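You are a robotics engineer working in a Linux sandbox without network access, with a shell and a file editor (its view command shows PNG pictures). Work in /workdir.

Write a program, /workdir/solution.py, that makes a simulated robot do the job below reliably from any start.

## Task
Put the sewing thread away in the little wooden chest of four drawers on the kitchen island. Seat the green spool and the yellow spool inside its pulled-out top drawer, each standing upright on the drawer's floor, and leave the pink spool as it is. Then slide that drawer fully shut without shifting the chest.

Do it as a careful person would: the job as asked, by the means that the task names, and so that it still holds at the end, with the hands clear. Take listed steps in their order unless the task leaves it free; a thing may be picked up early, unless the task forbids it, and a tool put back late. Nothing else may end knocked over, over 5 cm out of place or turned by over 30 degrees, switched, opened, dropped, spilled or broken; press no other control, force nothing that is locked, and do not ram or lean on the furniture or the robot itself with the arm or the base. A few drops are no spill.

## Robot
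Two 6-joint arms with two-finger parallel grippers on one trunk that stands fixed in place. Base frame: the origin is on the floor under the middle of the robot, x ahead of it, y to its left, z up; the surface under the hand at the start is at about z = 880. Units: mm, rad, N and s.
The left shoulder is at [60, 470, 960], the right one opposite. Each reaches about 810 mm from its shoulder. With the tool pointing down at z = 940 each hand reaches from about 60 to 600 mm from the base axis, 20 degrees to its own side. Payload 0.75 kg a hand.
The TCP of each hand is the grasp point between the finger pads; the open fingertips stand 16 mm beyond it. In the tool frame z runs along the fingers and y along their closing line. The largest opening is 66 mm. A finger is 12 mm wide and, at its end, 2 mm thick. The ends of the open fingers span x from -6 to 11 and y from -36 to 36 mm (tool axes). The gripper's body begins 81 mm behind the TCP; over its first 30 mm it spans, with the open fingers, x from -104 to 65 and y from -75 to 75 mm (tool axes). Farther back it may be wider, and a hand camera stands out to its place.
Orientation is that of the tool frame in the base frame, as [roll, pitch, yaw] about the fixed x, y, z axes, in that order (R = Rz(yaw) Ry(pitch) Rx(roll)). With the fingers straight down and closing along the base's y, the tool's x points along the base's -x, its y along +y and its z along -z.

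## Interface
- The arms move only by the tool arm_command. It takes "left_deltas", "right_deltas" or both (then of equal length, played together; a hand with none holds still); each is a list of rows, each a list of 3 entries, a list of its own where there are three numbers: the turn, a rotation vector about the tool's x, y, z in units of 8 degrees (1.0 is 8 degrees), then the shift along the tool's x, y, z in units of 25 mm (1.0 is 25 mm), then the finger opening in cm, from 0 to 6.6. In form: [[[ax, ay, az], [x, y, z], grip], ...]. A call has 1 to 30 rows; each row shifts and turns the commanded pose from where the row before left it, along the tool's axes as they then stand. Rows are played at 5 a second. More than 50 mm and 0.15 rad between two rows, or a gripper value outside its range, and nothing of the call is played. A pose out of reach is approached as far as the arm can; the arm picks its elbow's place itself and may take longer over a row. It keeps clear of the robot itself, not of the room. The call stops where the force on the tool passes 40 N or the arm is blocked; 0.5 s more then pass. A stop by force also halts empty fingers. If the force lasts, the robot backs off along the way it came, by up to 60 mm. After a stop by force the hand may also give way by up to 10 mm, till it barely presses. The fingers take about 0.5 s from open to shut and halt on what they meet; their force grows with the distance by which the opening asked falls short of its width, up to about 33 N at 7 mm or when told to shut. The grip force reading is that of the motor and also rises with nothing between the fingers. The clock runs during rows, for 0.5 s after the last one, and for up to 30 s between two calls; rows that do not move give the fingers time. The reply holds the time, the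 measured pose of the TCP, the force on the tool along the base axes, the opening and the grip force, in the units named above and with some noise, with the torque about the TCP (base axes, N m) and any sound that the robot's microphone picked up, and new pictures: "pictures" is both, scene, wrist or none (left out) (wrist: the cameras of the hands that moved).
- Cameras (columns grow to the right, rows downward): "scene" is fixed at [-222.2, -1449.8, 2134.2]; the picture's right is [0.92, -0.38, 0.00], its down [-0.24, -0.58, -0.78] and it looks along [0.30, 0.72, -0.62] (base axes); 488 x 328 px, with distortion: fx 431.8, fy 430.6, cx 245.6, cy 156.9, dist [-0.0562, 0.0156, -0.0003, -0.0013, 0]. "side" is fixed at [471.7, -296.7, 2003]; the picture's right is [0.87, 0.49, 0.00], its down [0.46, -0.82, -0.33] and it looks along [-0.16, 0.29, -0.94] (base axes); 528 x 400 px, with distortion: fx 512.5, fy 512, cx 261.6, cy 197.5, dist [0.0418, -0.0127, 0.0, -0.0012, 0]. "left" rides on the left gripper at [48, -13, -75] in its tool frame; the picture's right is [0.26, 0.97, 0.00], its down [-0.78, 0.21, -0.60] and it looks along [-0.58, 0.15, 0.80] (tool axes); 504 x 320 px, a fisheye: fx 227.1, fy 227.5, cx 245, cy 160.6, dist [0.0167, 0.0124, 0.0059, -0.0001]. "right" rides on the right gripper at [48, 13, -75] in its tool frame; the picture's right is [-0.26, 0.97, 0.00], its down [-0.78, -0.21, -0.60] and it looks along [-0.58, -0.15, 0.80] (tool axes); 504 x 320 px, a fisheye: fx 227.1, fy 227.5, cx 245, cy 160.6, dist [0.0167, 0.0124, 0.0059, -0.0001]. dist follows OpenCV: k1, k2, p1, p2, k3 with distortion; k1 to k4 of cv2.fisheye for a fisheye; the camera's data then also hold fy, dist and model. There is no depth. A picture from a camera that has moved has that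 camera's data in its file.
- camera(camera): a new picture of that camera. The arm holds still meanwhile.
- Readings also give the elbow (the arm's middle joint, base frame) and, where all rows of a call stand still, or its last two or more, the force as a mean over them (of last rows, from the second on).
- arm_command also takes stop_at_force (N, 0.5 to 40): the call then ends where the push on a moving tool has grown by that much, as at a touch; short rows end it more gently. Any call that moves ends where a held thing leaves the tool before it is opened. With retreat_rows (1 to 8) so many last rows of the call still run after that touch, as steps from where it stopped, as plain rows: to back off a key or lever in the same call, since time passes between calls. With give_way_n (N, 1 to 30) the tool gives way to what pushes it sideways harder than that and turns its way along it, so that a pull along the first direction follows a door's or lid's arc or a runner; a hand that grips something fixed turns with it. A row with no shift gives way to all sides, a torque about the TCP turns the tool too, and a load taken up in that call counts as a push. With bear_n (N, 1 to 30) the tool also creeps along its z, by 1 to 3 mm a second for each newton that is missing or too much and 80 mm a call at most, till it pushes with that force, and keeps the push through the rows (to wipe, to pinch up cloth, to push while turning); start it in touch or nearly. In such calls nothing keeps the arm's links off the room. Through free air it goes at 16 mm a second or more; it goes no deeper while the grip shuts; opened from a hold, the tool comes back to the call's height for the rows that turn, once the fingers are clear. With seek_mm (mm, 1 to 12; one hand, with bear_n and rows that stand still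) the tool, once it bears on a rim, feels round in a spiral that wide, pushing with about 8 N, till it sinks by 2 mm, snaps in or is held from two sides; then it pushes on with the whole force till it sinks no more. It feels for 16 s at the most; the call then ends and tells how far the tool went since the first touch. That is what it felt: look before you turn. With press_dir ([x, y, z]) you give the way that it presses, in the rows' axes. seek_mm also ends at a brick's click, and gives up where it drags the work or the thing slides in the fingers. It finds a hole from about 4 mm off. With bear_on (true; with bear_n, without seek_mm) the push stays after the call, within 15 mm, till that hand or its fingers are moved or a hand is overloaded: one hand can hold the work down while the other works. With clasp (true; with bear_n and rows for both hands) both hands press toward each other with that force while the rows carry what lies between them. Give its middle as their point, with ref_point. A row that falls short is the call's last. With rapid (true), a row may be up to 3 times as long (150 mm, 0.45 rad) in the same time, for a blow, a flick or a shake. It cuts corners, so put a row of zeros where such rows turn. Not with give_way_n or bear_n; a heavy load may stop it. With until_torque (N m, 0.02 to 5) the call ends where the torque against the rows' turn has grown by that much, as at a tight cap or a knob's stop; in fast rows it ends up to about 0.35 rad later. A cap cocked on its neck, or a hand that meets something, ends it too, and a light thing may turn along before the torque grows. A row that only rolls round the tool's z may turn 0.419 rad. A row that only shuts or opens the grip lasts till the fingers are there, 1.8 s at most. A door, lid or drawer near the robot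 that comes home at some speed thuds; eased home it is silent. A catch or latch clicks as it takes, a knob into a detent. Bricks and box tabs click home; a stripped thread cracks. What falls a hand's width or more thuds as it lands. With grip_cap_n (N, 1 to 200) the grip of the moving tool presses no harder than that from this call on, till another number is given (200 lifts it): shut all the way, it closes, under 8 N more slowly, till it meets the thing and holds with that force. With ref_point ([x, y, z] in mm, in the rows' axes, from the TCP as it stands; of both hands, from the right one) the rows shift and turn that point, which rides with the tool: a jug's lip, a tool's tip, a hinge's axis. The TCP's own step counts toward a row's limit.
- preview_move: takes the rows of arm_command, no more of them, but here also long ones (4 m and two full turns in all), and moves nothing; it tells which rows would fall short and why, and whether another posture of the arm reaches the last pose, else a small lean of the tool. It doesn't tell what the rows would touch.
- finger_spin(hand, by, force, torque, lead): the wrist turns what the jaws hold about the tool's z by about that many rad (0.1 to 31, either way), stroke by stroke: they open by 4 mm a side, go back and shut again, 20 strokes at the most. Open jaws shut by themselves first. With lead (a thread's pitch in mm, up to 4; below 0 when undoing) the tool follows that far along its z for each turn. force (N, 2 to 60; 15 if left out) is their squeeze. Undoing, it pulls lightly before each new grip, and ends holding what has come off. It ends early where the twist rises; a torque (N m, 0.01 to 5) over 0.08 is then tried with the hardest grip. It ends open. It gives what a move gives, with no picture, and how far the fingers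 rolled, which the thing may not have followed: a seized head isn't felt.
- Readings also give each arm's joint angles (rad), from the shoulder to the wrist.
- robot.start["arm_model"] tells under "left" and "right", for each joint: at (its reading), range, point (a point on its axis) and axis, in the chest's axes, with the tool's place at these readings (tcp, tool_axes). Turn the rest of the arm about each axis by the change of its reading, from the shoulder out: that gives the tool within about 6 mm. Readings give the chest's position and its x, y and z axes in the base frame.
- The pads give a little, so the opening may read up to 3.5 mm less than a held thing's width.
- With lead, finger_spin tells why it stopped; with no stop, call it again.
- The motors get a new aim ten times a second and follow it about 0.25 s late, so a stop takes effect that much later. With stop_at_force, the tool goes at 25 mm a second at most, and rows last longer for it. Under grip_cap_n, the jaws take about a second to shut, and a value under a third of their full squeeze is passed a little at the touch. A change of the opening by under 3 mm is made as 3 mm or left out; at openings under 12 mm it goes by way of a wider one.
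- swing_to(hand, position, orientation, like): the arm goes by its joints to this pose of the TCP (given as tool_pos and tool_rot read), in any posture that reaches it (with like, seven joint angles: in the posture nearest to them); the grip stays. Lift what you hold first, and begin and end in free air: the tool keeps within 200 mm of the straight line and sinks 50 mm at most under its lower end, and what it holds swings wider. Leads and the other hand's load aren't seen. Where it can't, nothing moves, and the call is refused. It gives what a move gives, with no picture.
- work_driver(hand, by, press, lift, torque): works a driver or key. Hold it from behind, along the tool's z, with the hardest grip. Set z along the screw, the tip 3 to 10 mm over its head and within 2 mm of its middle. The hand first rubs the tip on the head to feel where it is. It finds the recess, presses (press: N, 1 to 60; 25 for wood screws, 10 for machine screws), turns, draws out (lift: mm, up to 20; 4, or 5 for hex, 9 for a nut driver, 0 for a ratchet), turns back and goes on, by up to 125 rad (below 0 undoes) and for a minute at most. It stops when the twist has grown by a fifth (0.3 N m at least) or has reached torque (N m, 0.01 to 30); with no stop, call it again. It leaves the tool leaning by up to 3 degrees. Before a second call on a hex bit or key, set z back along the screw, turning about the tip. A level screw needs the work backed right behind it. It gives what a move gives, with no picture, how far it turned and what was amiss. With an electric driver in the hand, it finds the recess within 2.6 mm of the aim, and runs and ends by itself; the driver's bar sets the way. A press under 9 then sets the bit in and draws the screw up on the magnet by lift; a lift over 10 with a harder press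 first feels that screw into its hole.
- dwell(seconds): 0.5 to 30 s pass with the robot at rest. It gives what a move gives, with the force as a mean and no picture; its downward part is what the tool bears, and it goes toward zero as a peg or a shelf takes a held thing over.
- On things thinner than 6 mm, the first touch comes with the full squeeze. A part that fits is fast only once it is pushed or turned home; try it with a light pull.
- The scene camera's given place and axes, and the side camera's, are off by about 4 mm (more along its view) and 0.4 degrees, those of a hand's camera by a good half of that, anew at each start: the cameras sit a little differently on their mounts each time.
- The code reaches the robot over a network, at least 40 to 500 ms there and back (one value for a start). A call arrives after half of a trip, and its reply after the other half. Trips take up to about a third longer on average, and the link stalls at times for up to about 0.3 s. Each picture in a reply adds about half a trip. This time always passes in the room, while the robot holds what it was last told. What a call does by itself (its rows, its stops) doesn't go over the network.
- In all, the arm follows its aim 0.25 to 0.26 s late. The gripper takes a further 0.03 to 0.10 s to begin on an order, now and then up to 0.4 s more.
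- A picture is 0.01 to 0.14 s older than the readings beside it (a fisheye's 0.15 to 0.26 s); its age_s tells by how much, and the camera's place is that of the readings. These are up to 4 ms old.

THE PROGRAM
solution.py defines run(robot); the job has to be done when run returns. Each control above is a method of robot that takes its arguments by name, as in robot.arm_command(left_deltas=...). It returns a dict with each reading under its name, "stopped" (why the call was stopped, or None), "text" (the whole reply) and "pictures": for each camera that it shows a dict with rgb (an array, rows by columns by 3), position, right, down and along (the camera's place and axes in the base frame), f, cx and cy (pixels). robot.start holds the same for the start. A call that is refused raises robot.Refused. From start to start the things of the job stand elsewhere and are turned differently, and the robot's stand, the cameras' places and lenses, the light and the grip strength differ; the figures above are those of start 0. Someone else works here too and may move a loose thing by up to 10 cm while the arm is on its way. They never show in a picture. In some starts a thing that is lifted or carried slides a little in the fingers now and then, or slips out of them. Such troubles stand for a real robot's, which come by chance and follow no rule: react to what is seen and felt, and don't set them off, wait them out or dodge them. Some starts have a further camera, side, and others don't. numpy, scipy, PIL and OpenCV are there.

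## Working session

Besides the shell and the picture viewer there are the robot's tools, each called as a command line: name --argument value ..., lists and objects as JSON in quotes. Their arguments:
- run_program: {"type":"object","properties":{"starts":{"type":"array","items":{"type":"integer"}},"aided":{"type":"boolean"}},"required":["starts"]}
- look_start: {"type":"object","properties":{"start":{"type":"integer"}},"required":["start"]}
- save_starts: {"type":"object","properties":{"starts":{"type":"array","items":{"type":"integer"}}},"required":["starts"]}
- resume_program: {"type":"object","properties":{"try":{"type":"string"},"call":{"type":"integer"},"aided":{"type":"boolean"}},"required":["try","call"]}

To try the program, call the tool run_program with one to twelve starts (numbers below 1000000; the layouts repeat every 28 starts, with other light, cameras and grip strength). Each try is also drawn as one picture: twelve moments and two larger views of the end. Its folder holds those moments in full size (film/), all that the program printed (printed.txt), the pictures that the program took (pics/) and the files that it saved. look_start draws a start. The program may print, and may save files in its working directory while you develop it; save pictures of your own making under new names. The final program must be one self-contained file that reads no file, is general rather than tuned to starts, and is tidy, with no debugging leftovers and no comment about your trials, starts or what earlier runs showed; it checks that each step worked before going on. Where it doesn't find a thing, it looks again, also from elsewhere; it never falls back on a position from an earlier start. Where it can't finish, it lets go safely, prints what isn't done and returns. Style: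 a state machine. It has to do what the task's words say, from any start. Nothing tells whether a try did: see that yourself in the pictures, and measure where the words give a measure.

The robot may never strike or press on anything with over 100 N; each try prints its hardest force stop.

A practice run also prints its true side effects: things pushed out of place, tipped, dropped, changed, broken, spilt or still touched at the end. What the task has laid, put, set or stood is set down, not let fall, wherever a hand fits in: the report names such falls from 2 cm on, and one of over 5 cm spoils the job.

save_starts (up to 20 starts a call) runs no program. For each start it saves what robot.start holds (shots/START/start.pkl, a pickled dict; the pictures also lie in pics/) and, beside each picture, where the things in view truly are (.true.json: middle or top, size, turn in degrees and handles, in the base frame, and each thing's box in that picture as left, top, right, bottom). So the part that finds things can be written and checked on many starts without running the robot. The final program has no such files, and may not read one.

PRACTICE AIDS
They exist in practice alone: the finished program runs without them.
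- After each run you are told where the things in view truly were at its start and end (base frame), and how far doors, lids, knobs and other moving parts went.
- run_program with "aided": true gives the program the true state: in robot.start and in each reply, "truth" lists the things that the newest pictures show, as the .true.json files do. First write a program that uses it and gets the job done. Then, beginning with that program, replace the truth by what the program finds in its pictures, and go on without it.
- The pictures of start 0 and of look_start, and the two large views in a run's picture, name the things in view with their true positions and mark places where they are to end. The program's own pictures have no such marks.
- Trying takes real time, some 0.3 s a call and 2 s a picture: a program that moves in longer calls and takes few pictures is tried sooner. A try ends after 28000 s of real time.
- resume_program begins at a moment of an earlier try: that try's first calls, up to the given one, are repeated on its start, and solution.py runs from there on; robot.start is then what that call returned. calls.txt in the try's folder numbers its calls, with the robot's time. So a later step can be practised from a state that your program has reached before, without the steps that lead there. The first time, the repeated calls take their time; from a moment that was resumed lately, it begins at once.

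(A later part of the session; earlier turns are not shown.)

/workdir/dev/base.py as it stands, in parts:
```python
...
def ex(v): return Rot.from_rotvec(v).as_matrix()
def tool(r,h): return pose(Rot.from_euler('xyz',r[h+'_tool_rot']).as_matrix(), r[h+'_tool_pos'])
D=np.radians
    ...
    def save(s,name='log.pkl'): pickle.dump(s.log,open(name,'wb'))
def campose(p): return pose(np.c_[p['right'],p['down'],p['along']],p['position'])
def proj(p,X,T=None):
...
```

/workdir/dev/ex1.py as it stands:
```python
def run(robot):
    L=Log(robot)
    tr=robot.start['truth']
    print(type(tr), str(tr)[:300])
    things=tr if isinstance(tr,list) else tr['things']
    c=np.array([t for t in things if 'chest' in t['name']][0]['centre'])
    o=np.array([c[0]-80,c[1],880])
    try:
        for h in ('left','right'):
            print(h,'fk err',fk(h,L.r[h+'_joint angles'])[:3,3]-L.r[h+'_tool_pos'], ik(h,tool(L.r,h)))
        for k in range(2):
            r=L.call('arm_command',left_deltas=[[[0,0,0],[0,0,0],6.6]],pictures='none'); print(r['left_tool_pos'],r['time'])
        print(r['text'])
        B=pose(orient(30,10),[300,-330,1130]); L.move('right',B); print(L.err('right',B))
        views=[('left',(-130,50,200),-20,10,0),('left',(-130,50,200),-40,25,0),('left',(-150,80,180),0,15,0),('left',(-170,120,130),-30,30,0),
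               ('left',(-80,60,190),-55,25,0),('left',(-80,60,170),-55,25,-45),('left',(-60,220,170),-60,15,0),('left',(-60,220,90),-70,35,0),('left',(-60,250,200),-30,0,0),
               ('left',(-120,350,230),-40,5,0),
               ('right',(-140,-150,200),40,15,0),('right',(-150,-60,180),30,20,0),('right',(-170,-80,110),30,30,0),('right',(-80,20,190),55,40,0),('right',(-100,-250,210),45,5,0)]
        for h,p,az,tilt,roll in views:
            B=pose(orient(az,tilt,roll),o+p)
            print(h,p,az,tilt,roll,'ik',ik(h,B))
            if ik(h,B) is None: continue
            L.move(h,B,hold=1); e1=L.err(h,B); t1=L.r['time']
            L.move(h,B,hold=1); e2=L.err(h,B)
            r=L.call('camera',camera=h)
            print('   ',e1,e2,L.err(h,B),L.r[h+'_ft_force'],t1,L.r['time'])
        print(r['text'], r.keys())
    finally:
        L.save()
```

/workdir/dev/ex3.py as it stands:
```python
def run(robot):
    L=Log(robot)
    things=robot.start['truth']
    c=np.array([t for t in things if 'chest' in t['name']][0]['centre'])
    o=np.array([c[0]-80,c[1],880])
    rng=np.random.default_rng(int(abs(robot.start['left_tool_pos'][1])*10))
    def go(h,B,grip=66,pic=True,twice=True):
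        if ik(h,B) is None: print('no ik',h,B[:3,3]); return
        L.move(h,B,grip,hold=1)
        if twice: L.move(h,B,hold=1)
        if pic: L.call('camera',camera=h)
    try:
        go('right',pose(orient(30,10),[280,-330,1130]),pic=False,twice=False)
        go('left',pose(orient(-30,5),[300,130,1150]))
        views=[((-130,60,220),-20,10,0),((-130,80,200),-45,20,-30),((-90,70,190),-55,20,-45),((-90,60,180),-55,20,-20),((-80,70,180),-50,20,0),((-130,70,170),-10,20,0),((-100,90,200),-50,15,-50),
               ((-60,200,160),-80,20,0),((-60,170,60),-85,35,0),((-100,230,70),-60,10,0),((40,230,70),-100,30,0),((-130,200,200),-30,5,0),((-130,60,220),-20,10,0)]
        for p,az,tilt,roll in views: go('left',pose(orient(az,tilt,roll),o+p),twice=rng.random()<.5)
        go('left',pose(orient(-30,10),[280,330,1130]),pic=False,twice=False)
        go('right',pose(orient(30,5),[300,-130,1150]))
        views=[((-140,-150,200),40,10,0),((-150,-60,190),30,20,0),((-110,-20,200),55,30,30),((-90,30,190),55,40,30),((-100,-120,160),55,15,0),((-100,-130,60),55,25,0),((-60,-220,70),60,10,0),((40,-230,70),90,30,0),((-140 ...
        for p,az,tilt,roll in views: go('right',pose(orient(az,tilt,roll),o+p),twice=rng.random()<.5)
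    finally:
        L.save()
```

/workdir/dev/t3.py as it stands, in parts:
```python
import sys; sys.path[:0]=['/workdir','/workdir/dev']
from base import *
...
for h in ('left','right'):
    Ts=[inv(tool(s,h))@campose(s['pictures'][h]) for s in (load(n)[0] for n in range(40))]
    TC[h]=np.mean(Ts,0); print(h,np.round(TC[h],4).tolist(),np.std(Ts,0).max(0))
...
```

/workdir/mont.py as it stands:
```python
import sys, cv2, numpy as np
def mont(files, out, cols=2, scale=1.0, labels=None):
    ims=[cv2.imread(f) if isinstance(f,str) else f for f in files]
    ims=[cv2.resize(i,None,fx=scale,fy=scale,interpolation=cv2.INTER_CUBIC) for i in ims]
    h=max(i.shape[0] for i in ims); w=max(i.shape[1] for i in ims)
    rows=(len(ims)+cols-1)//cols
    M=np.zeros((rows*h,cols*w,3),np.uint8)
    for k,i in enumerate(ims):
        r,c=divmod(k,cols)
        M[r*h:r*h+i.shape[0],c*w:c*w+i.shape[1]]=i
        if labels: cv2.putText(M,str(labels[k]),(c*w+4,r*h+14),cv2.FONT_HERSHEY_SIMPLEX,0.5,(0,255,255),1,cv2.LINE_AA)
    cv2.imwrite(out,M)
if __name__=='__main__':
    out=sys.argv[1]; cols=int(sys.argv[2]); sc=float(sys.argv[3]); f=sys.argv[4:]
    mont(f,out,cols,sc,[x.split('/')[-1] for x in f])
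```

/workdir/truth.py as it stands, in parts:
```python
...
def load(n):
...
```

```bash
cd /workdir; mkdir -p src; cat > src/a_geom.py <<'E'
import cv2
import numpy as np
from scipy.ndimage import map_coordinates
from scipy.optimize import least_squares
from scipy.spatial.transform import Rotation

# --------------------------------------------------------------------------- geometry


def turn(vector):
    return Rotation.from_rotvec(vector).as_matrix()


def turn_vector(matrix):
    return Rotation.from_matrix(matrix).as_rotvec()


def rot_y(angle):
    c, s = np.cos(angle), np.sin(angle)
    return np.array([[c, 0, s], [0, 1, 0], [-s, 0, c]])


def rot_z(angle):
    c, s = np.cos(angle), np.sin(angle)
    return np.array([[c, -s, 0], [s, c, 0], [0, 0, 1]])


def pose(rotation, position):
    matrix = np.eye(4)
    matrix[:3, :3], matrix[:3, 3] = rotation, position
    return matrix


def inverse(frame):
    return pose(frame[:3, :3].T, -frame[:3, :3].T @ frame[:3, 3])


def apply(frame, points):
    return np.asarray(points, float) @ frame[:3, :3].T + frame[:3, 3]


def shifted(frame, offset):
    return pose(frame[:3, :3], frame[:3, 3] + offset)


def nudged(frame, step):
    """The frame turned about its own origin by step[:3] and shifted by step[3:6]."""
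    return pose(turn(step[:3]) @ frame[:3, :3], frame[:3, 3] + step[3:6])


def difference(frame, reference):
    """The step that nudges the reference onto the frame."""
    return np.r_[turn_vector(frame[:3, :3] @ reference[:3, :3].T), frame[:3, 3] - reference[:3, 3]]


def unit(vectors):
    return vectors / (np.linalg.norm(vectors, axis=-1, keepdims=True) + 1e-12)


def leaning(heading, tilt, roll=0.0):
    """Tool axes with the fingers tilted from straight down toward a heading (degrees)."""
    return rot_z(np.radians(heading)) @ rot_y(np.pi - np.radians(tilt)) @ rot_z(np.radians(roll))
E
cat > dev/chestfit.py <<'E'
import sys; sys.path[:0]=['/workdir','/workdir/dev','/workdir/src']
from a_geom import *
import pickle, json
np.set_printoptions(precision=2, suppress=True, linewidth=170)
PAR=dict(tf=7.,wf=48.7,z0=74.2,z1=136.5,lw=28.,l0=115.6,l1=127.9,wi=39.,wo=42.,zb=76.,zt=128.,tb=6.,dz=65.,ts=6.,W=106.,H=146.,Dp=160.)
UNK=-1.
def chest_boxes(slide,P=PAR):
    g=type('P',(),P); B=[]
    def box(name,x,y,z,shade,moves=False,edges=True):
        d=-slide if moves else 0
        B.append((name,[x[0]+d,y[0],z[0]],[x[1]+d,y[1],z[1]],shade,moves,edges))
    # shade: front(-x), side(y), top(+z)
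    box('top',(0,g.Dp),(-g.W,g.W),(g.H-g.tb,g.H),(.25,.33,.62))
    box('side',(0,g.Dp),(g.W-g.ts,g.W),(0,g.H-g.tb),(.25,.33,.33))
    box('side',(0,g.Dp),(-g.W,-g.W+g.ts),(0,g.H-g.tb),(.25,.33,.33))
    box('core',(1,g.Dp),(-g.W+g.ts,g.W-g.ts),(0,g.z0),(.15,.15,.15),edges=False)
    box('core',(1,g.Dp),(-g.W+g.ts,3),(g.z0,g.H-g.tb),(.15,.15,.15),edges=False)
    for y,dz,mv in ((50,0,True),(-50,0,False),(50,-g.dz,False),(-50,-g.dz,False)):
        box('front'+'M'*mv,(-g.tf,0),(y-g.wf,y+g.wf),(g.z0+dz,g.z1+dz),(.30,.35,.52),mv)
        box('label',(-g.tf-.2,-g.tf),(y-g.lw,y+g.lw),(g.l0+dz,g.l1+dz),(.62,.62,.62),mv)
        box('knob',(-30,-18),(y-10,y+10),(88+dz,108+dz),(UNK,)*3,mv,False)
        box('knob',(-18,-g.tf),(y-5,y+5),(93+dz,103+dz),(UNK,)*3,mv,False)
    for s in (-1,1):
        box('wall',(0,145),sorted((50+s*g.wi,50+s*g.wo)),(g.zb,g.zt),(.5,.55,.8),True)
    box('floor',(0,145),(50-g.wi,50+g.wi),(g.zb,79),(.5,.5,.7),True,False)
    box('back',(142,145),(50-g.wi,50+g.wi),(79,g.zt),(.2,.2,.2),True,False)
    box('pink',(98,128),(43,73),(79,123),(UNK,)*3,True,False)
    return B
def edge_samples(B,counts=None):
    P,Tn,Mv,Bi,cn=[],[],[],[],[]; k=0
    for bi,(name,lo,hi,sh,mv,ed) in enumerate(B):
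        if not ed: continue
        for a in range(3):
            b,c=(a+1)%3,(a+2)%3
            for vb in (lo[b],hi[b]):
                for vc in (lo[c],hi[c]):
                    n=counts[k] if counts else int((hi[a]-lo[a])/4); k+=1
                    if name=='label' and not counts and ((b==0 and vb==hi[0]) or (c==0 and vc==hi[0])): n=0
                    cn.append(n)
                    if n==0: continue
                    p=np.zeros((n,3)); p[:,a]=lo[a]+(np.arange(n)+.5)/n*(hi[a]-lo[a]); p[:,b]=vb; p[:,c]=vc
                    P.append(p); Tn+=[np.eye(3)[a]]*n; Mv+=[mv]*n; Bi+=[k]*n
    return np.concatenate(P),np.array(Tn),np.array(Mv),np.array(Bi),cn
def cast(B,o,d):
    lo=np.array([b[1] for b in B]); hi=np.array([b[2] for b in B]); sh=np.array([b[3] for b in B])
    iv=1/np.where(np.abs(d)<1e-9,1e-9,d)[:,None,:]
    a,b=(lo-o)*iv,(hi-o)*iv
    near=np.minimum(a,b); t0=near.max(2); t1=np.maximum(a,b).min(2)
    t=np.where((t0<t1)&(t0>0),t0,np.inf); i=t.argmin(1); r=np.arange(len(d)); ax=near[r,i].argmax(1); t=t[r,i]
    hit=np.isfinite(t)
    return t,np.where(hit,sh[i,ax],.66),np.where(hit,i*3+ax,-1)
def project(p,c):
    r=np.hypot(c[...,0],c[...,1])+1e-9; k=p['dist']; t=np.arctan2(r,c[...,2]); q=t*t
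    s=t*(1+q*(k[0]+q*(k[1]+q*(k[2]+q*k[3]))))/r
    return np.stack([p['f']*c[...,0]*s+p['cx'],p['fy']*c[...,1]*s+p['cy']],-1)
def campose(p): return pose(np.c_[p['right'],p['down'],p['along']],p['position'])
def tool(r,h): return pose(Rotation.from_euler('xyz',r[h+'_tool_rot']).as_matrix(), r[h+'_tool_pos'])
FING=np.array([[0,0,15.5],[9,0,15.5],[9,2,15.5],[-19,4,-53],[-19,26,-53],[27,4,-40],[22,24,-30],[34,4,-50],[34,28,-50],[30,5,-80],[30,30,-80],[-15,5,-80],[-15,30,-80]],float)
def free_mask(p,mount,opening,grow=5):
    h,w=p['rgb'].shape[:2]; m=np.zeros((h,w),np.uint8)
    cv2.circle(m,(int(p['cx']),int(p['cy'])),int(p['f']*1.12),1,-1)
    for s in (-1,1):
        F=(FING+[0,opening/2,0])*[1,s,1]
        for idx in ([0,1,2,3,4,5,6],[3,4,5,6,7,8,9,10,11,12]):
            G=F[idx]; t=np.linspace(0,1,6)[:,None,None,None]
            G=(G[None,:,None]*t+G[None,None]*(1-t)).reshape(-1,3)
            hull=cv2.convexHull(np.round(project(p,apply(inverse(mount),G))).astype(np.int32))
            cv2.fillConvexPoly(m,hull,0)
    return cv2.erode(m,np.ones((2*grow+1,)*2,np.uint8),borderValue=0,borderType=cv2.BORDER_CONSTANT)>0
class View:
    def __init__(s,p,r,h):
        s.p=p; s.h=h; s.q=np.array(r[h+'_joint angles']); s.tool=tool(r,h); s.read=campose(p); s.mount=inverse(s.tool)@s.read; s.r=r
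        s.free=free_mask(p,s.mount,r[h+'_opening'])
        rgb=p['rgb'].astype(np.float32)
        s.lum=np.log(cv2.GaussianBlur(rgb@np.float32([.25,.35,.4]),(0,0),.6)+20)
    def at(s,img,uv): return map_coordinates(img,[uv[...,1],uv[...,0]],order=1,mode='nearest')
    def isfree(s,uv):
        h,w=s.free.shape; i=np.round(uv).astype(int)
        return s.free[i[...,1].clip(0,h-1),i[...,0].clip(0,w-1)]
def visible(B,E,T):
    P,Tn,Mv,Bi,_=E; o=T[:3,3]; d=P-o; dist=np.linalg.norm(d,axis=1); d=d/dist[:,None]
    n=unit(np.cross(d,Tn))
    ta,sa,ia=cast(B,o,unit(d+n*.003)); tb,sb,ib=cast(B,o,unit(d-n*.003))
    ok=(np.minimum(ta,tb)>dist-5)&(np.minimum(abs(ta-dist),abs(tb-dist))<5)&(sa>0)&(sb>0)&(ia!=ib)&(np.abs((d*Tn).sum(1))<.97)
    return ok,n,np.log(np.abs(sa/sb)),ia,ib
def normals(v,T,P,Tn,n):
    I=inverse(T); uv=project(v.p,apply(I,P)); t=unit(project(v.p,apply(I,P+Tn*.5))-uv)
    m=np.stack([-t[:,1],t[:,0]],1); m*=np.sign((m*(project(v.p,apply(I,P+n*.5))-uv)).sum(1))[:,None]
    return uv,m,t
def match(v,uv,m,t,sign,R):
    o=np.arange(-R-1,R+1.01,.5)
    pr=sum(v.at(v.lum,uv[:,None]+m[:,None]*o[None,:,None]+t[:,None]*k) for k in (-1,0,1))/3
    g=(pr[:,2:]-pr[:,:-2])*sign[:,None]; o=o[1:-1]
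    pk=(g[:,1:-1]>=g[:,2:])&(g[:,1:-1]>g[:,:-2])&(g[:,1:-1]>.025)
    sc=np.where(pk,np.minimum(g[:,1:-1],.15)*np.exp(-.5*(o[1:-1]/(.7*R))**2),0)
    i=sc.argmax(1)+1; r=np.arange(len(uv))
    a,b,c=g[r,i-1],g[r,i],g[r,i+1]
    return o[i]+.25*np.clip((a-c)/np.minimum(a-2*b+c,-1e-6),-1,1),np.where(sc.max(1)>0,b,0)
def refine(v,T,slide=112.,radii=(8,6,4,3,2,2),P=PAR,prior=None,sig=(.05,15)):
    B=chest_boxes(slide,P); E=edge_samples(B); prior=T if prior is None else prior
    for it,R in enumerate(radii):
        if it%2==0: ok,n,con,ia,ib=visible(B,E,T); ok&=np.abs(con)>.2
        X=E[0][ok]; uv,m,t=normals(v,T,X,E[1][ok],n[ok]); k=v.isfree(uv)
        if k.sum()<15: return T,0,0,None
        X,uv,m,t=X[k],uv[k],m[k],t[k]
        off,g=match(v,uv,m,t,np.sign(con[ok][k]),R)
        J=np.stack([((project(v.p,apply(inverse(nudged(T,e)),X))-uv)*m).sum(1)/e.sum() for e in np.diag([1e-4]*3+[1e-2]*3)],1)
        Wp=np.diag([1/sig[0]**2]*3+[1/sig[1]**2]*3); d=np.zeros(6); d0=difference(prior,T)
        for _ in range(6):
            e=off-J@d; w=np.minimum(g/.1,1)/(1+(e/(.3*R))**2)**2
            H=J.T@(J*w[:,None])+Wp; d=np.linalg.solve(H,J.T@(w*off)+Wp@d0)
        T=nudged(T,d)
    e=off-J@d; good=(np.abs(e)<.8)&(g>.04)
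    return T,good.sum(),len(good),dict(uv=uv,m=m,off=off,g=g,good=good,idx=np.nonzero(ok)[0][k],H=H,ia=ia[ok][k],ib=ib[ok][k],sign=np.sign(con[ok][k]),e=e)
def draw(v,info,s=2):
    im=cv2.resize(v.p['rgb'][...,::-1],None,fx=s,fy=s,interpolation=cv2.INTER_CUBIC)
    fr=cv2.resize(v.free.astype(np.uint8),None,fx=s,fy=s); im[cv2.morphologyEx(fr,cv2.MORPH_GRADIENT,np.ones((2,2),np.uint8))>0]=(255,0,255)
    if info:
        for u,g in zip(info['uv'],info['good']): cv2.circle(im,tuple(np.round((u+.5)*s-.5).astype(int)),1,(0,255,0) if g else (0,0,255),-1)
    return im
def views(run):
    log=pickle.load(open(f'/workdir/runs/{run}/log.pkl','rb')); V=[]
    c=[t for t in log[0][2]['truth'] if 'chest' in t['name']][0]['centre']; O=pose(np.eye(3),[c[0]-80,c[1],880])
    for tag,kw,r in log:
        if 'left_tool_pos' in r: last=r
        if tag=='camera':
            v=View(r['pictures'][kw['camera']],last,kw['camera']); v.O=O; v.truth=r['truth']; v.run=run; V.append(v)
    return V
def search(v,T,K=12,slide=112.):
    B=chest_boxes(slide); E=edge_samples(B)
    ok,n,con,ia,ib=visible(B,E,T); ok&=np.abs(con)>.3
    X=E[0][ok]; uv,m,t=normals(v,T,X,E[1][ok],n[ok]); m*=np.sign(con[ok])[:,None]
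    gx,gy=[cv2.Sobel(cv2.GaussianBlur(v.lum,(0,0),.8),cv2.CV_32F,*a)/8 for a in ((1,0),(0,1))]
    maps=np.stack([cv2.GaussianBlur(cv2.dilate(np.clip((gx*np.cos(a)+gy*np.sin(a)-1.5*np.abs(gy*np.cos(a)-gx*np.sin(a)))/.06,0,1).astype(np.float32),np.ones((5,5),np.uint8)),(0,0),1.5) for a in np.arange(16)*np.pi/8])
    maps=(maps-.4)*v.free
    ch=np.round(np.arctan2(m[:,1],m[:,0])/(np.pi/8)).astype(int)%16
    rng=np.random.default_rng(0); sel=rng.permutation(len(X))[:250]
    S=rng.normal(size=(8000,6))*[.045,.055,.025,6,6,5]
    Rm=Rotation.from_rotvec(S[:,:3]).as_matrix()@T[:3,:3]
    c=(X[sel][None]-(T[:3,3]+S[:,3:])[:,None])@Rm
    u=np.round(project(v.p,c)).astype(int)
    sc=maps[ch[sel][None],u[...,1].clip(0,319),u[...,0].clip(0,503)].sum(1)
    best=None
    for i in np.argsort(-sc)[:K]:
        r=refine(v,nudged(T,S[i]),slide,(6,4,3,2),prior=T)
        if best is None or r[1]-.3*r[2]>best[1]-.3*best[2]: best=r
    return refine(v,best[0],slide,(3,2,2),prior=T)
E
cat > dev/t4.py <<'E'
from chestfit import *
from mont import mont
import time
ALL=[]
for run in ['005_start11','005_start12','005_start14','005_start19','005_start25','005_start26','003_start1']:
    V=views(run); ims=[]
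    for i,v in enumerate(V):
        t=time.time(); T0=inverse(v.O)@v.read
        v.T,v.n,v.N,v.info=search(v,T0)
        d=difference(v.T,T0)
        if run in('005_start11','005_start12'): print(run,i,v.h,v.n,v.N,np.degrees(d[:3]).round(1),d[3:].round(1),round(time.time()-t,1))
        ims.append(draw(v,v.info,1))
    mont(ims,f'/workdir/v/{run}.png',4,1,list(range(len(ims))))
    ALL+=V
pickle.dump(ALL,open('/workdir/v/all.pkl','wb'))
E
cd dev; python3 t4.py
```

```text
005_start11 0 left 296 442 [-0.2 -2.9 -3.3] [-3.6 -4.3  1.1] 0.9
005_start11 1 left 306 482 [ 0.7 -3.2 -2.7] [-5.9 -9.5  1.6] 0.7
005_start11 2 left 266 460 [ 0.8 -3.8 -3.3] [-6.3 -7.8  3.5] 0.8
005_start11 3 left 271 425 [ 0.1 -3.8 -4.2] [-4.6 -1.4  2.3] 0.7
005_start11 4 left 338 493 [ 0.1 -3.9 -4.3] [-4.5 -1.9  2.2] 0.7
005_start11 5 left 286 466 [ 0.3 -4.2 -4.4] [-4.4 -2.8  2.3] 0.7
005_start11 6 left 208 380 [ 0.5 -3.5 -4.2] [-6.4 -6.5  1.1] 0.7
005_start11 7 left 241 352 [ 0.2 -3.1 -3.8] [-4.5 -4.9  3.4] 0.7
005_start11 8 left 289 458 [ 2.  -3.8 -3. ] [-2.8 -5.4  5.8] 0.7
005_start11 9 left 153 337 [ 0.9 -4.4 -4.5] [0.5 6.2 0.4] 0.7
005_start11 10 left 153 209 [ 1.7 -3.7 -4. ] [-5.7 -5.9  4.7] 0.7
005_start11 11 left 90 119 [ 1.5 -4.5 -2.8] [-4.   2.1  0.4] 0.7
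005_start11 12 left 201 316 [ 1.2 -2.9 -3.4] [ -1.  -11.1   2.9] 0.7
005_start11 13 left 311 476 [ 0.6 -3.4 -2.8] [-5.9 -8.8  0.8] 0.7
005_start11 14 right 202 423 [ 1.8 -2.8  0.4] [-9.1  1.6 -6.5] 0.7
005_start11 15 right 240 522 [ 1.8 -2.8  1. ] [-5.5  1.4 -6.3] 0.8
005_start11 16 right 217 422 [ 1.6 -0.9  0.8] [-4.8  3.8  1.6] 0.7
005_start11 17 right 207 446 [ 1.4 -1.2  0.6] [-4.   4.9  2.1] 0.7
005_start11 18 right 167 354 [ 1.7 -1.3  0.5] [-5.1  4.8  2. ] 0.7
005_start11 19 right 199 437 [ 1.5 -2.2  1.1] [-2.2  3.2 -2.5] 0.7
005_start11 20 right 258 487 [ 1.7 -1.2  0.6] [-1.3  5.7 -0.3] 0.7
005_start11 21 right 185 390 [ 0.9 -1.8 -0.3] [-3.3  6.2 -2.3] 0.7
005_start11 22 right 86 100 [-0.1 -2.  -1.2] [-9.5  1.   0.3] 0.6
005_start11 23 right 246 520 [ 1.8 -2.5  1.1] [-4.2  1.  -5.7] 0.7
005_start12 0 left 253 450 [-2.7 -1.2 -1.5] [-1.6 -1.3  1.5] 0.8
005_start12 1 left 275 499 [-1.7 -1.3 -0.8] [-4.  -5.   0.8] 0.7
005_start12 2 left 261 479 [-2.  -0.9 -1.1] [-4.  -5.5  5.6] 0.7
005_start12 3 left 247 414 [-2.4 -1.5 -1.3] [-2.7 -0.4  4. ] 0.8
005_start12 4 left 305 490 [-2.7 -1.3 -1.1] [-2.3 -1.5  4.2] 0.8
005_start12 5 left 260 461 [-2.4 -1.7 -1.5] [-2.3 -2.8  3.5] 0.8
005_start12 6 left 210 362 [-1.8 -0.8 -0.7] [-5.1 -6.3  4.2] 0.7
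005_start12 7 left 205 348 [-2.3 -1.4 -1.2] [-2.7 -2.2  4.2] 0.7
005_start12 8 left 230 448 [-1.2 -2.1  0.2] [-2.3 -5.6  6.1] 0.7
005_start12 9 left 176 328 [-0.8 -3.2  1.8] [-5.7 -0.5  2.8] 0.7
005_start12 10 left 146 220 [-1.7 -1.7  0.1] [-2.3 -8.8  2. ] 0.7
005_start12 11 left 75 103 [-0.9 -2.7  0.6] [0.3 2.8 3. ] 0.7
005_start12 12 left 181 312 [-2.1 -1.5 -1.1] [-4.1 -4.1  3.4] 0.8
005_start12 13 left 283 484 [-1.6 -1.1 -0.4] [-3.2 -7.4  2.9] 0.8
005_start12 14 right 218 418 [ 0.2 -3.4  1. ] [-9.   2.  -7.7] 0.8
005_start12 15 right 274 510 [-0.1 -1.9  1.2] [ 0.5  3.9 -3.4] 0.8
005_start12 16 right 242 429 [-0.4 -1.9  0.5] [-8.1  9.3 -0.6] 0.7
005_start12 17 right 254 475 [-0.5 -2.6  0.3] [-7.3  8.7 -0.6] 0.7
005_start12 18 right 204 382 [-0.5 -2.5  0.6] [-7.3  8.1 -3.2] 0.7
005_start12 19 right 209 451 [-0.  -2.6  1.9] [-0.4  0.6 -4.4] 0.7
005_start12 20 right 272 483 [ 0.3 -2.5  2.7] [-0.1 -1.2 -4.4] 0.7
005_start12 21 right 187 361 [-0.1 -2.4  1.3] [-3.9 -1.4 -4.4] 0.6
005_start12 22 right 87 105 [-1.2 -2.3  0.3] [-7.5 -4.4 -2.3] 0.5
005_start12 23 right 294 514 [ 0.1 -1.4  1.3] [-1.3  1.6 -0.9] 0.6
```

View /workdir/v/005_start11.png

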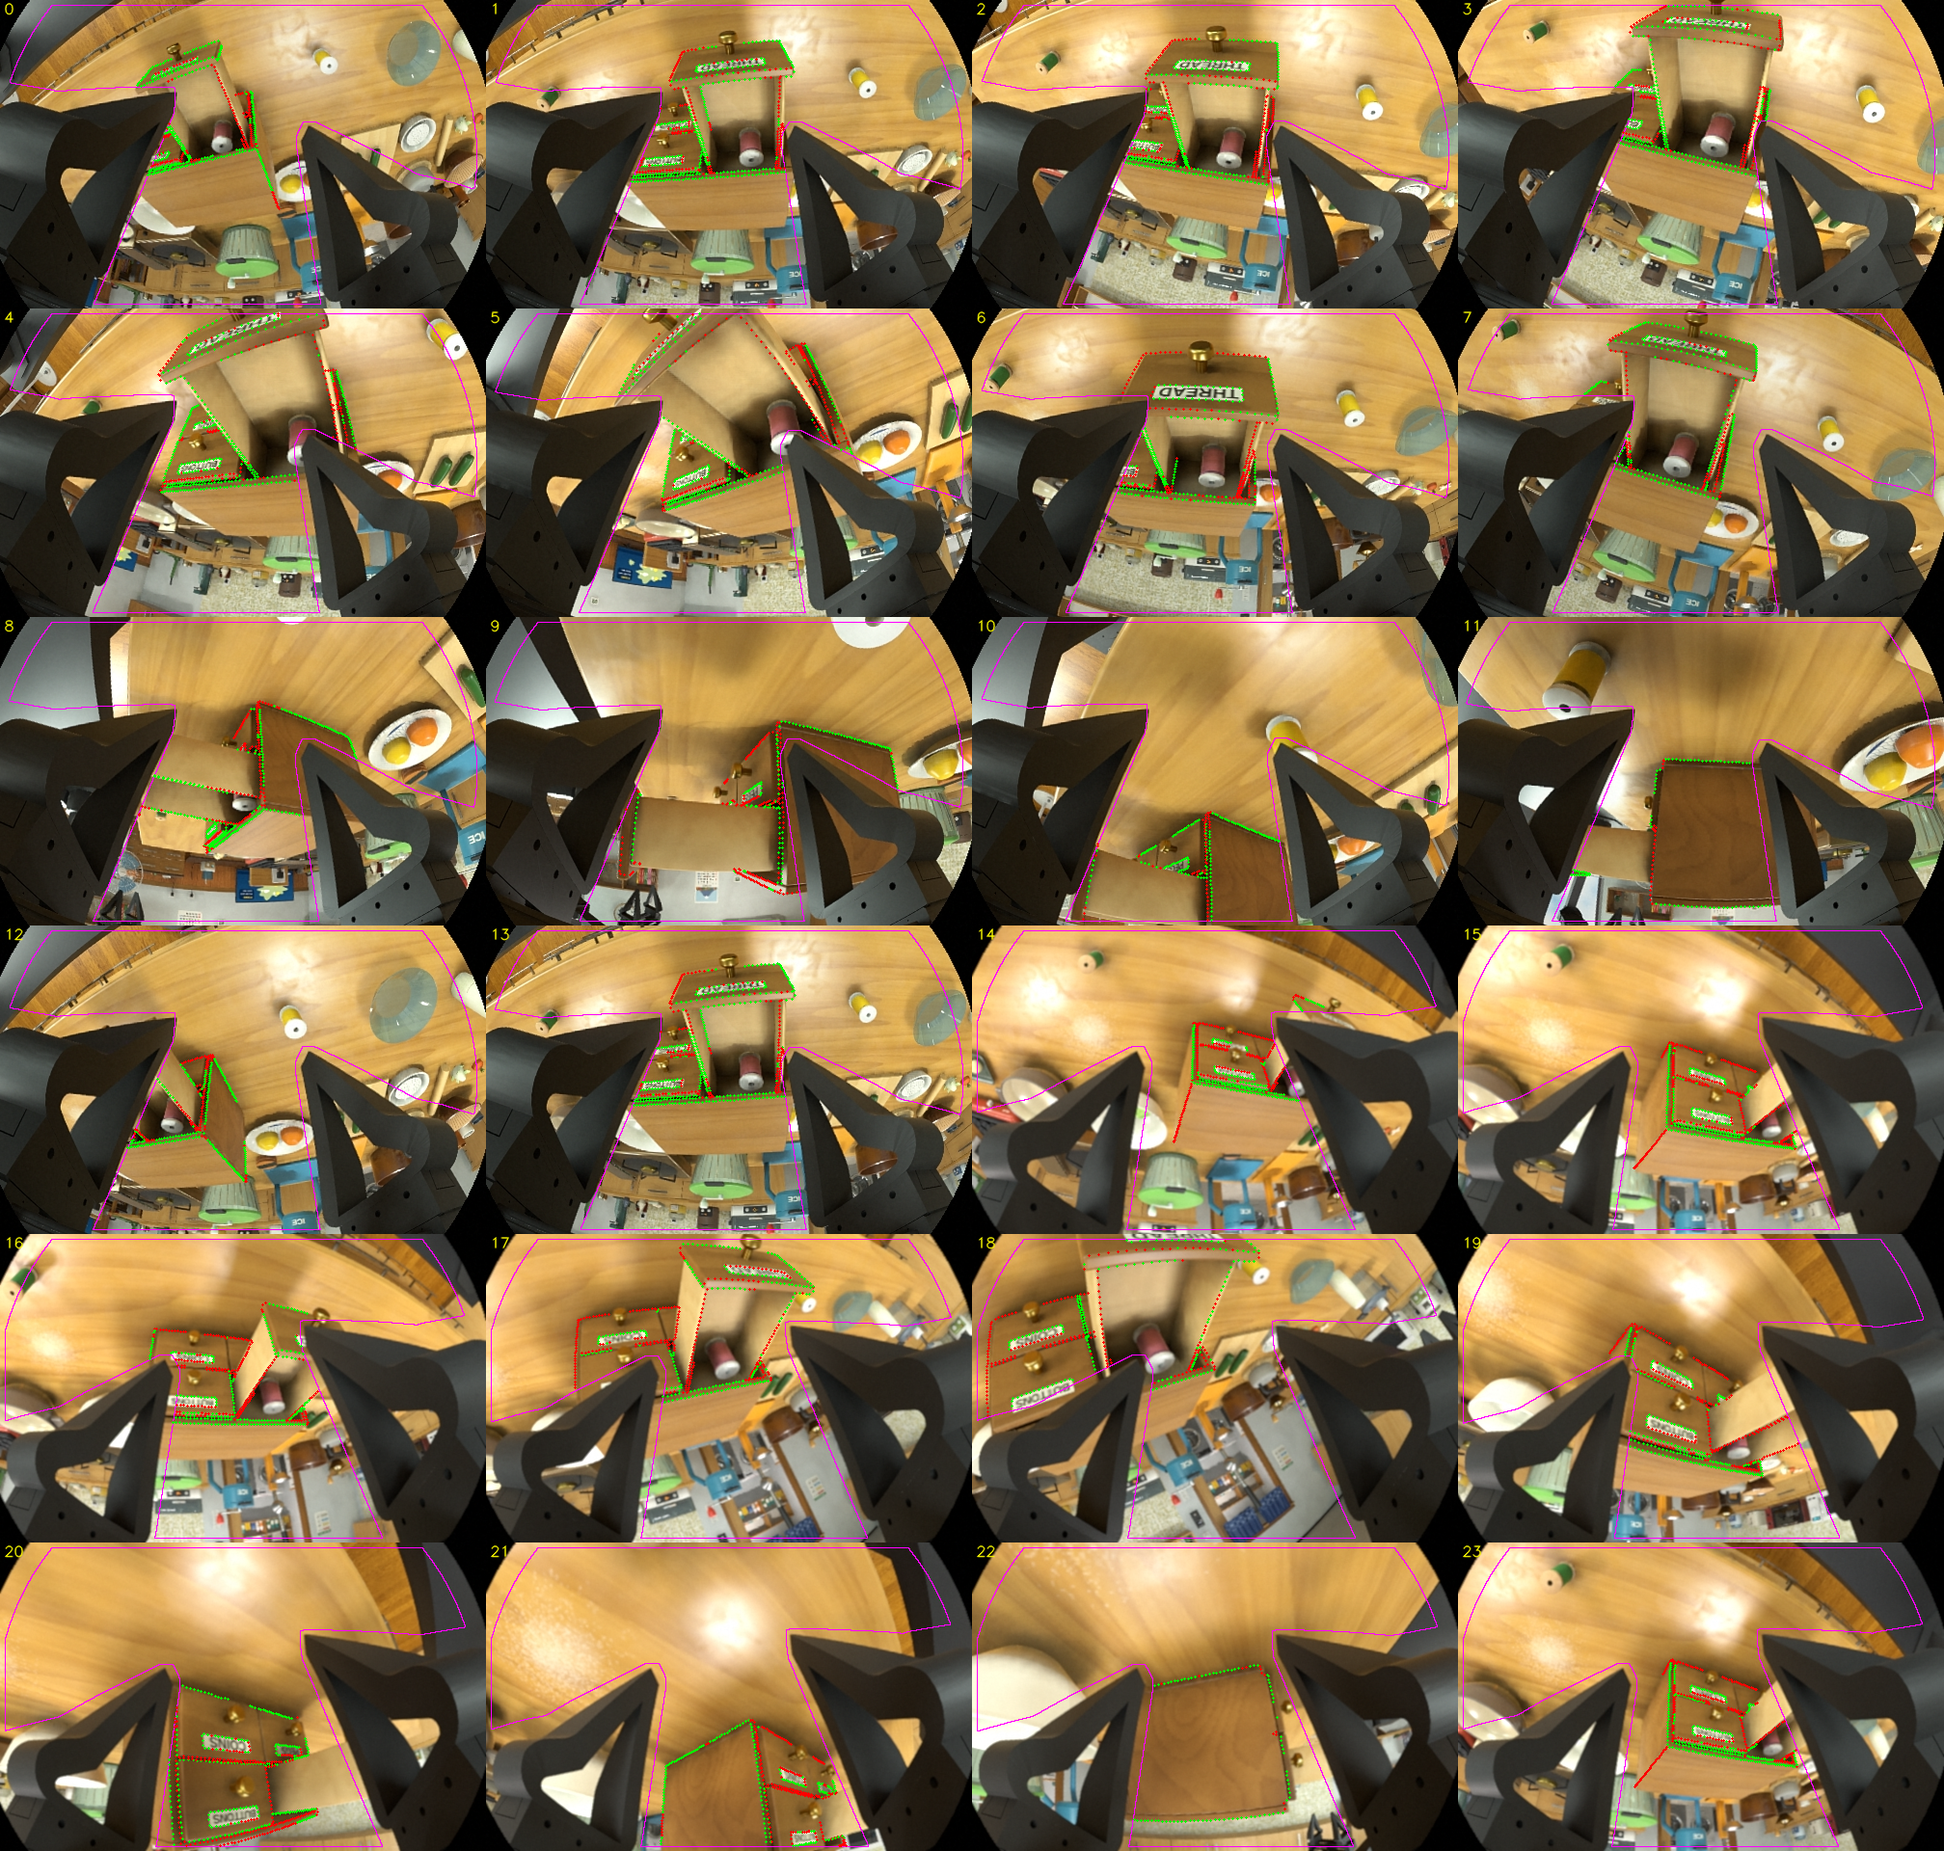

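```bash
cd /workdir/dev; cat > t5.py <<'E'
from chestfit import *
ALL=[v for v in pickle.load(open('/workdir/v/all.pkl','rb')) if v.n>120]
P=dict(PAR); keys=list(P)
P.update(eval(sys.argv[1]) if len(sys.argv)>1 else {})
for it,R in enumerate((5,4,4,3,3,2,2,2)):
    B=chest_boxes(112.,P); E=edge_samples(B)
    dE=[(edge_samples(chest_boxes(112.,{**P,k:P[k]+.01}),E[4])[0]-E[0])/.01 for k in keys]
    A=np.eye(len(keys))*20; b=np.zeros(len(keys)); tot=0; good=0
    for v in ALL:
        v.T,v.n,v.N,I=refine(v,v.T,112.,(R,R),P,prior=inverse(v.O)@v.read); v.info=I
        X=E[0][I['idx']]; T=v.T; uv,m,t=normals(v,T,X,E[1][I['idx']],np.ones((len(X),3))); m*=np.sign((m*I['m']).sum(1))[:,None]
        off,g=match(v,uv,m,t,I['sign'],R)
        J=np.stack([((project(v.p,apply(inverse(nudged(T,e)),X))-uv)*m).sum(1)/e.sum() for e in np.diag([1e-4]*3+[1e-2]*3)],1)
        K=np.stack([((project(v.p,apply(inverse(T),X+.01*d[I['idx']]))-uv)*m).sum(1)/.01 for d in dE],1)
        w=np.minimum(g/.1,1)/(1+(off/(.5*R))**2)**2
        H=J.T@(J*w[:,None])+np.diag([400]*3+[.004]*3); C=K.T@(J*w[:,None])
        A+=K.T@(K*w[:,None])-C@np.linalg.solve(H,C.T); b+=K.T@(w*off)-C@np.linalg.solve(H,J.T@(w*off))
        tot+=v.N; good+=v.n
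    d=np.linalg.solve(A,b)
    for k,x in zip(keys,d): P[k]+=1.4*x
    print(round(good/tot,3),{k:round(float(x),1) for k,x in P.items()})
pickle.dump((P,ALL),open('/workdir/v/all2.pkl','wb'))
# statistics per pair of faces
from collections import defaultdict
S=defaultdict(list)
for v in ALL:
    I=v.info
    for i,a,b,s,g,e in zip(I['idx'],I['ia'],I['ib'],I['sign'],I['g'],I['e']):
        if s<0: a,b=b,a
        nm=lambda a:'bg' if a<0 else B[a//3][0]+'xyz'[a%3]
        S[(nm(a),nm(b),'xyz'[E[1][i].argmax()])].append((g,e))
for k,x in sorted(S.items(),key=lambda kv:-len(kv[1]))[:42]:
    x=np.array(x); f=x[:,0]>.04
    print(k,len(x),'found %.2f g %.2f e %.2f mad %.2f'%(f.mean(),np.median(x[f,0]),np.median(x[f,1]),np.median(abs(x[f,1]-np.median(x[f,1])))) if f.any() else '')
E
python3 t5.py
```

```text
0.58 {'tf': 7.8, 'wf': 48.4, 'z0': 72.7, 'z1': 136.4, 'lw': 28.3, 'l0': 114.6, 'l1': 128.6, 'wi': 40.6, 'wo': 44.2, 'zb': 75.5, 'zt': 127.1, 'tb': 6.5, 'dz': 64.8, 'ts': 6.0, 'W': 106.0, 'H': 145.9, 'Dp': 160.3}
0.692 {'tf': 7.9, 'wf': 48.3, 'z0': 72.1, 'z1': 136.1, 'lw': 28.1, 'l0': 114.4, 'l1': 128.3, 'wi': 41.1, 'wo': 44.5, 'zb': 75.5, 'zt': 126.4, 'tb': 6.4, 'dz': 64.9, 'ts': 6.5, 'W': 105.9, 'H': 145.5, 'Dp': 160.4}
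0.72 {'tf': 7.9, 'wf': 48.3, 'z0': 72.0, 'z1': 135.8, 'lw': 28.1, 'l0': 114.4, 'l1': 128.2, 'wi': 41.0, 'wo': 44.5, 'zb': 75.3, 'zt': 126.2, 'tb': 6.4, 'dz': 65.1, 'ts': 7.8, 'W': 105.8, 'H': 145.2, 'Dp': 160.4}
0.73 {'tf': 7.9, 'wf': 48.3, 'z0': 71.6, 'z1': 135.8, 'lw': 28.1, 'l0': 114.3, 'l1': 128.2, 'wi': 41.0, 'wo': 44.6, 'zb': 75.3, 'zt': 126.1, 'tb': 6.4, 'dz': 65.1, 'ts': 8.0, 'W': 105.8, 'H': 145.2, 'Dp': 160.4}
0.738 {'tf': 7.9, 'wf': 48.2, 'z0': 71.6, 'z1': 135.7, 'lw': 28.1, 'l0': 114.3, 'l1': 128.1, 'wi': 41.0, 'wo': 44.6, 'zb': 75.2, 'zt': 126.0, 'tb': 6.4, 'dz': 65.2, 'ts': 8.1, 'W': 105.8, 'H': 145.1, 'Dp': 160.3}
0.727 {'tf': 7.9, 'wf': 48.2, 'z0': 71.5, 'z1': 135.7, 'lw': 28.1, 'l0': 114.4, 'l1': 128.2, 'wi': 41.0, 'wo': 44.6, 'zb': 75.2, 'zt': 126.0, 'tb': 6.4, 'dz': 65.2, 'ts': 8.0, 'W': 105.8, 'H': 145.1, 'Dp': 160.2}
0.729 {'tf': 7.9, 'wf': 48.2, 'z0': 71.5, 'z1': 135.7, 'lw': 28.1, 'l0': 114.4, 'l1': 128.2, 'wi': 41.0, 'wo': 44.6, 'zb': 75.3, 'zt': 126.1, 'tb': 6.4, 'dz': 65.2, 'ts': 7.9, 'W': 105.8, 'H': 145.1, 'Dp': 160.2}
0.728 {'tf': 7.9, 'wf': 48.2, 'z0': 71.5, 'z1': 135.7, 'lw': 28.1, 'l0': 114.5, 'l1': 128.3, 'wi': 41.0, 'wo': 44.6, 'zb': 75.3, 'zt': 126.1, 'tb': 6.4, 'dz': 65.2, 'ts': 7.9, 'W': 105.7, 'H': 145.2, 'Dp': 160.2}
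('wallz', 'wally', 'x') 5166 found 0.85 g 0.10 e 0.11 mad 0.34
('labelx', 'frontx', 'y') 5091 found 0.99 g 0.25 e 0.02 mad 0.23
('topz', 'topx', 'y') 4827 found 0.95 g 0.19 e 0.02 mad 0.15
('frontz', 'frontx', 'y') 2983 found 0.78 g 0.16 e -0.35 mad 0.23
('fronty', 'sidex', 'z') 2617 found 0.90 g 0.12 e 0.04 mad 0.30
('sidey', 'sidex', 'z') 2613 found 0.82 g 0.19 e -0.05 mad 0.31
('bg', 'frontx', 'y') 2405 found 0.25 g 0.06 e -0.80 mad 0.93
('topx', 'corex', 'y') 2058 found 0.93 g 0.25 e 0.20 mad 0.19
('frontz', 'corex', 'y') 1899 found 0.97 g 0.46 e 0.18 mad 0.17
('labelx', 'frontMx', 'y') 1855 found 0.99 g 0.25 e -0.19 mad 0.25
('bg', 'sidex', 'z') 1818 found 0.93 g 0.28 e 0.02 mad 0.16
('frontMz', 'frontMx', 'y') 1637 found 0.94 g 0.14 e 0.45 mad 0.34
('topx', 'backx', 'y') 1498 found 0.91 g 0.14 e -0.22 mad 0.18
('bg', 'frontMx', 'z') 1410 found 0.99 g 0.26 e -0.06 mad 0.12
('bg', 'sidey', 'x') 1370 found 0.88 g 0.19 e 0.02 mad 0.11
('topz', 'topy', 'x') 1234 found 0.79 g 0.11 e -0.05 mad 0.10
('bg', 'frontMx', 'y') 1127 found 0.96 g 0.16 e 0.69 mad 0.48
('labelx', 'frontx', 'z') 1103 found 1.00 g 0.25 e 0.09 mad 0.31
('floorz', 'frontMz', 'y') 951 found 0.83 g 0.12 e -0.32 mad 0.23
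('bg', 'frontx', 'z') 754 found 0.80 g 0.22 e 0.00 mad 0.13
('wallz', 'frontx', 'x') 749 found 1.00 g 0.36 e -0.06 mad 0.20
('wally', 'frontx', 'x') 662 found 0.97 g 0.21 e -0.03 mad 0.24
('bg', 'topx', 'y') 584 found 0.90 g 0.17 e -0.19 mad 0.33
('bg', 'sidey', 'z') 568 found 0.86 g 0.23 e -0.07 mad 0.13
('wallz', 'backx', 'x') 553 found 0.87 g 0.41 e -0.01 mad 0.37
('frontx', 'corex', 'z') 530 found 1.00 g 0.22 e 0.13 mad 0.28
('wallz', 'sidey', 'x') 489 found 0.96 g 0.27 e 0.16 mad 0.47
('wally', 'frontx', 'z') 422 found 0.13 g 0.05 e -1.78 mad 0.31
('wally', 'sidex', 'z') 396 found 0.46 g 0.08 e 0.75 mad 0.59
('fronty', 'corex', 'z') 388 found 0.89 g 0.19 e -0.37 mad 0.54
('sidey', 'topx', 'y') 363 found 0.08 g 0.14 e -1.75 mad 0.40
('labelx', 'frontMx', 'z') 360 found 0.99 g 0.24 e 0.50 mad 0.41
('wallz', 'corey', 'x') 314 found 0.79 g 0.28 e -0.19 mad 0.31
('wallz', 'sidex', 'x') 296 found 0.96 g 0.44 e -0.08 mad 0.25
('wally', 'frontMy', 'z') 292 found 0.96 g 0.19 e -0.04 mad 0.14
('wallz', 'corez', 'x') 249 found 0.96 g 0.46 e -0.14 mad 0.34
('wally', 'topx', 'y') 243 found 0.05 g 0.04 e -2.04 mad 0.14
('sidex', 'corez', 'z') 232 found 0.82 g 0.16 e -0.11 mad 0.33
('wally', 'sidey', 'x') 210 found 1.00 g 0.41 e -0.55 mad 0.32
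('topx', 'corey', 'y') 209 found 1.00 g 0.38 e -0.33 mad 0.26
('frontx', 'corex', 'y') 207 found 0.99 g 0.25 e 1.03 mad 0.59
('bg', 'frontMz', 'y') 198 found 0.69 g 0.12 e -0.39 mad 0.24
```

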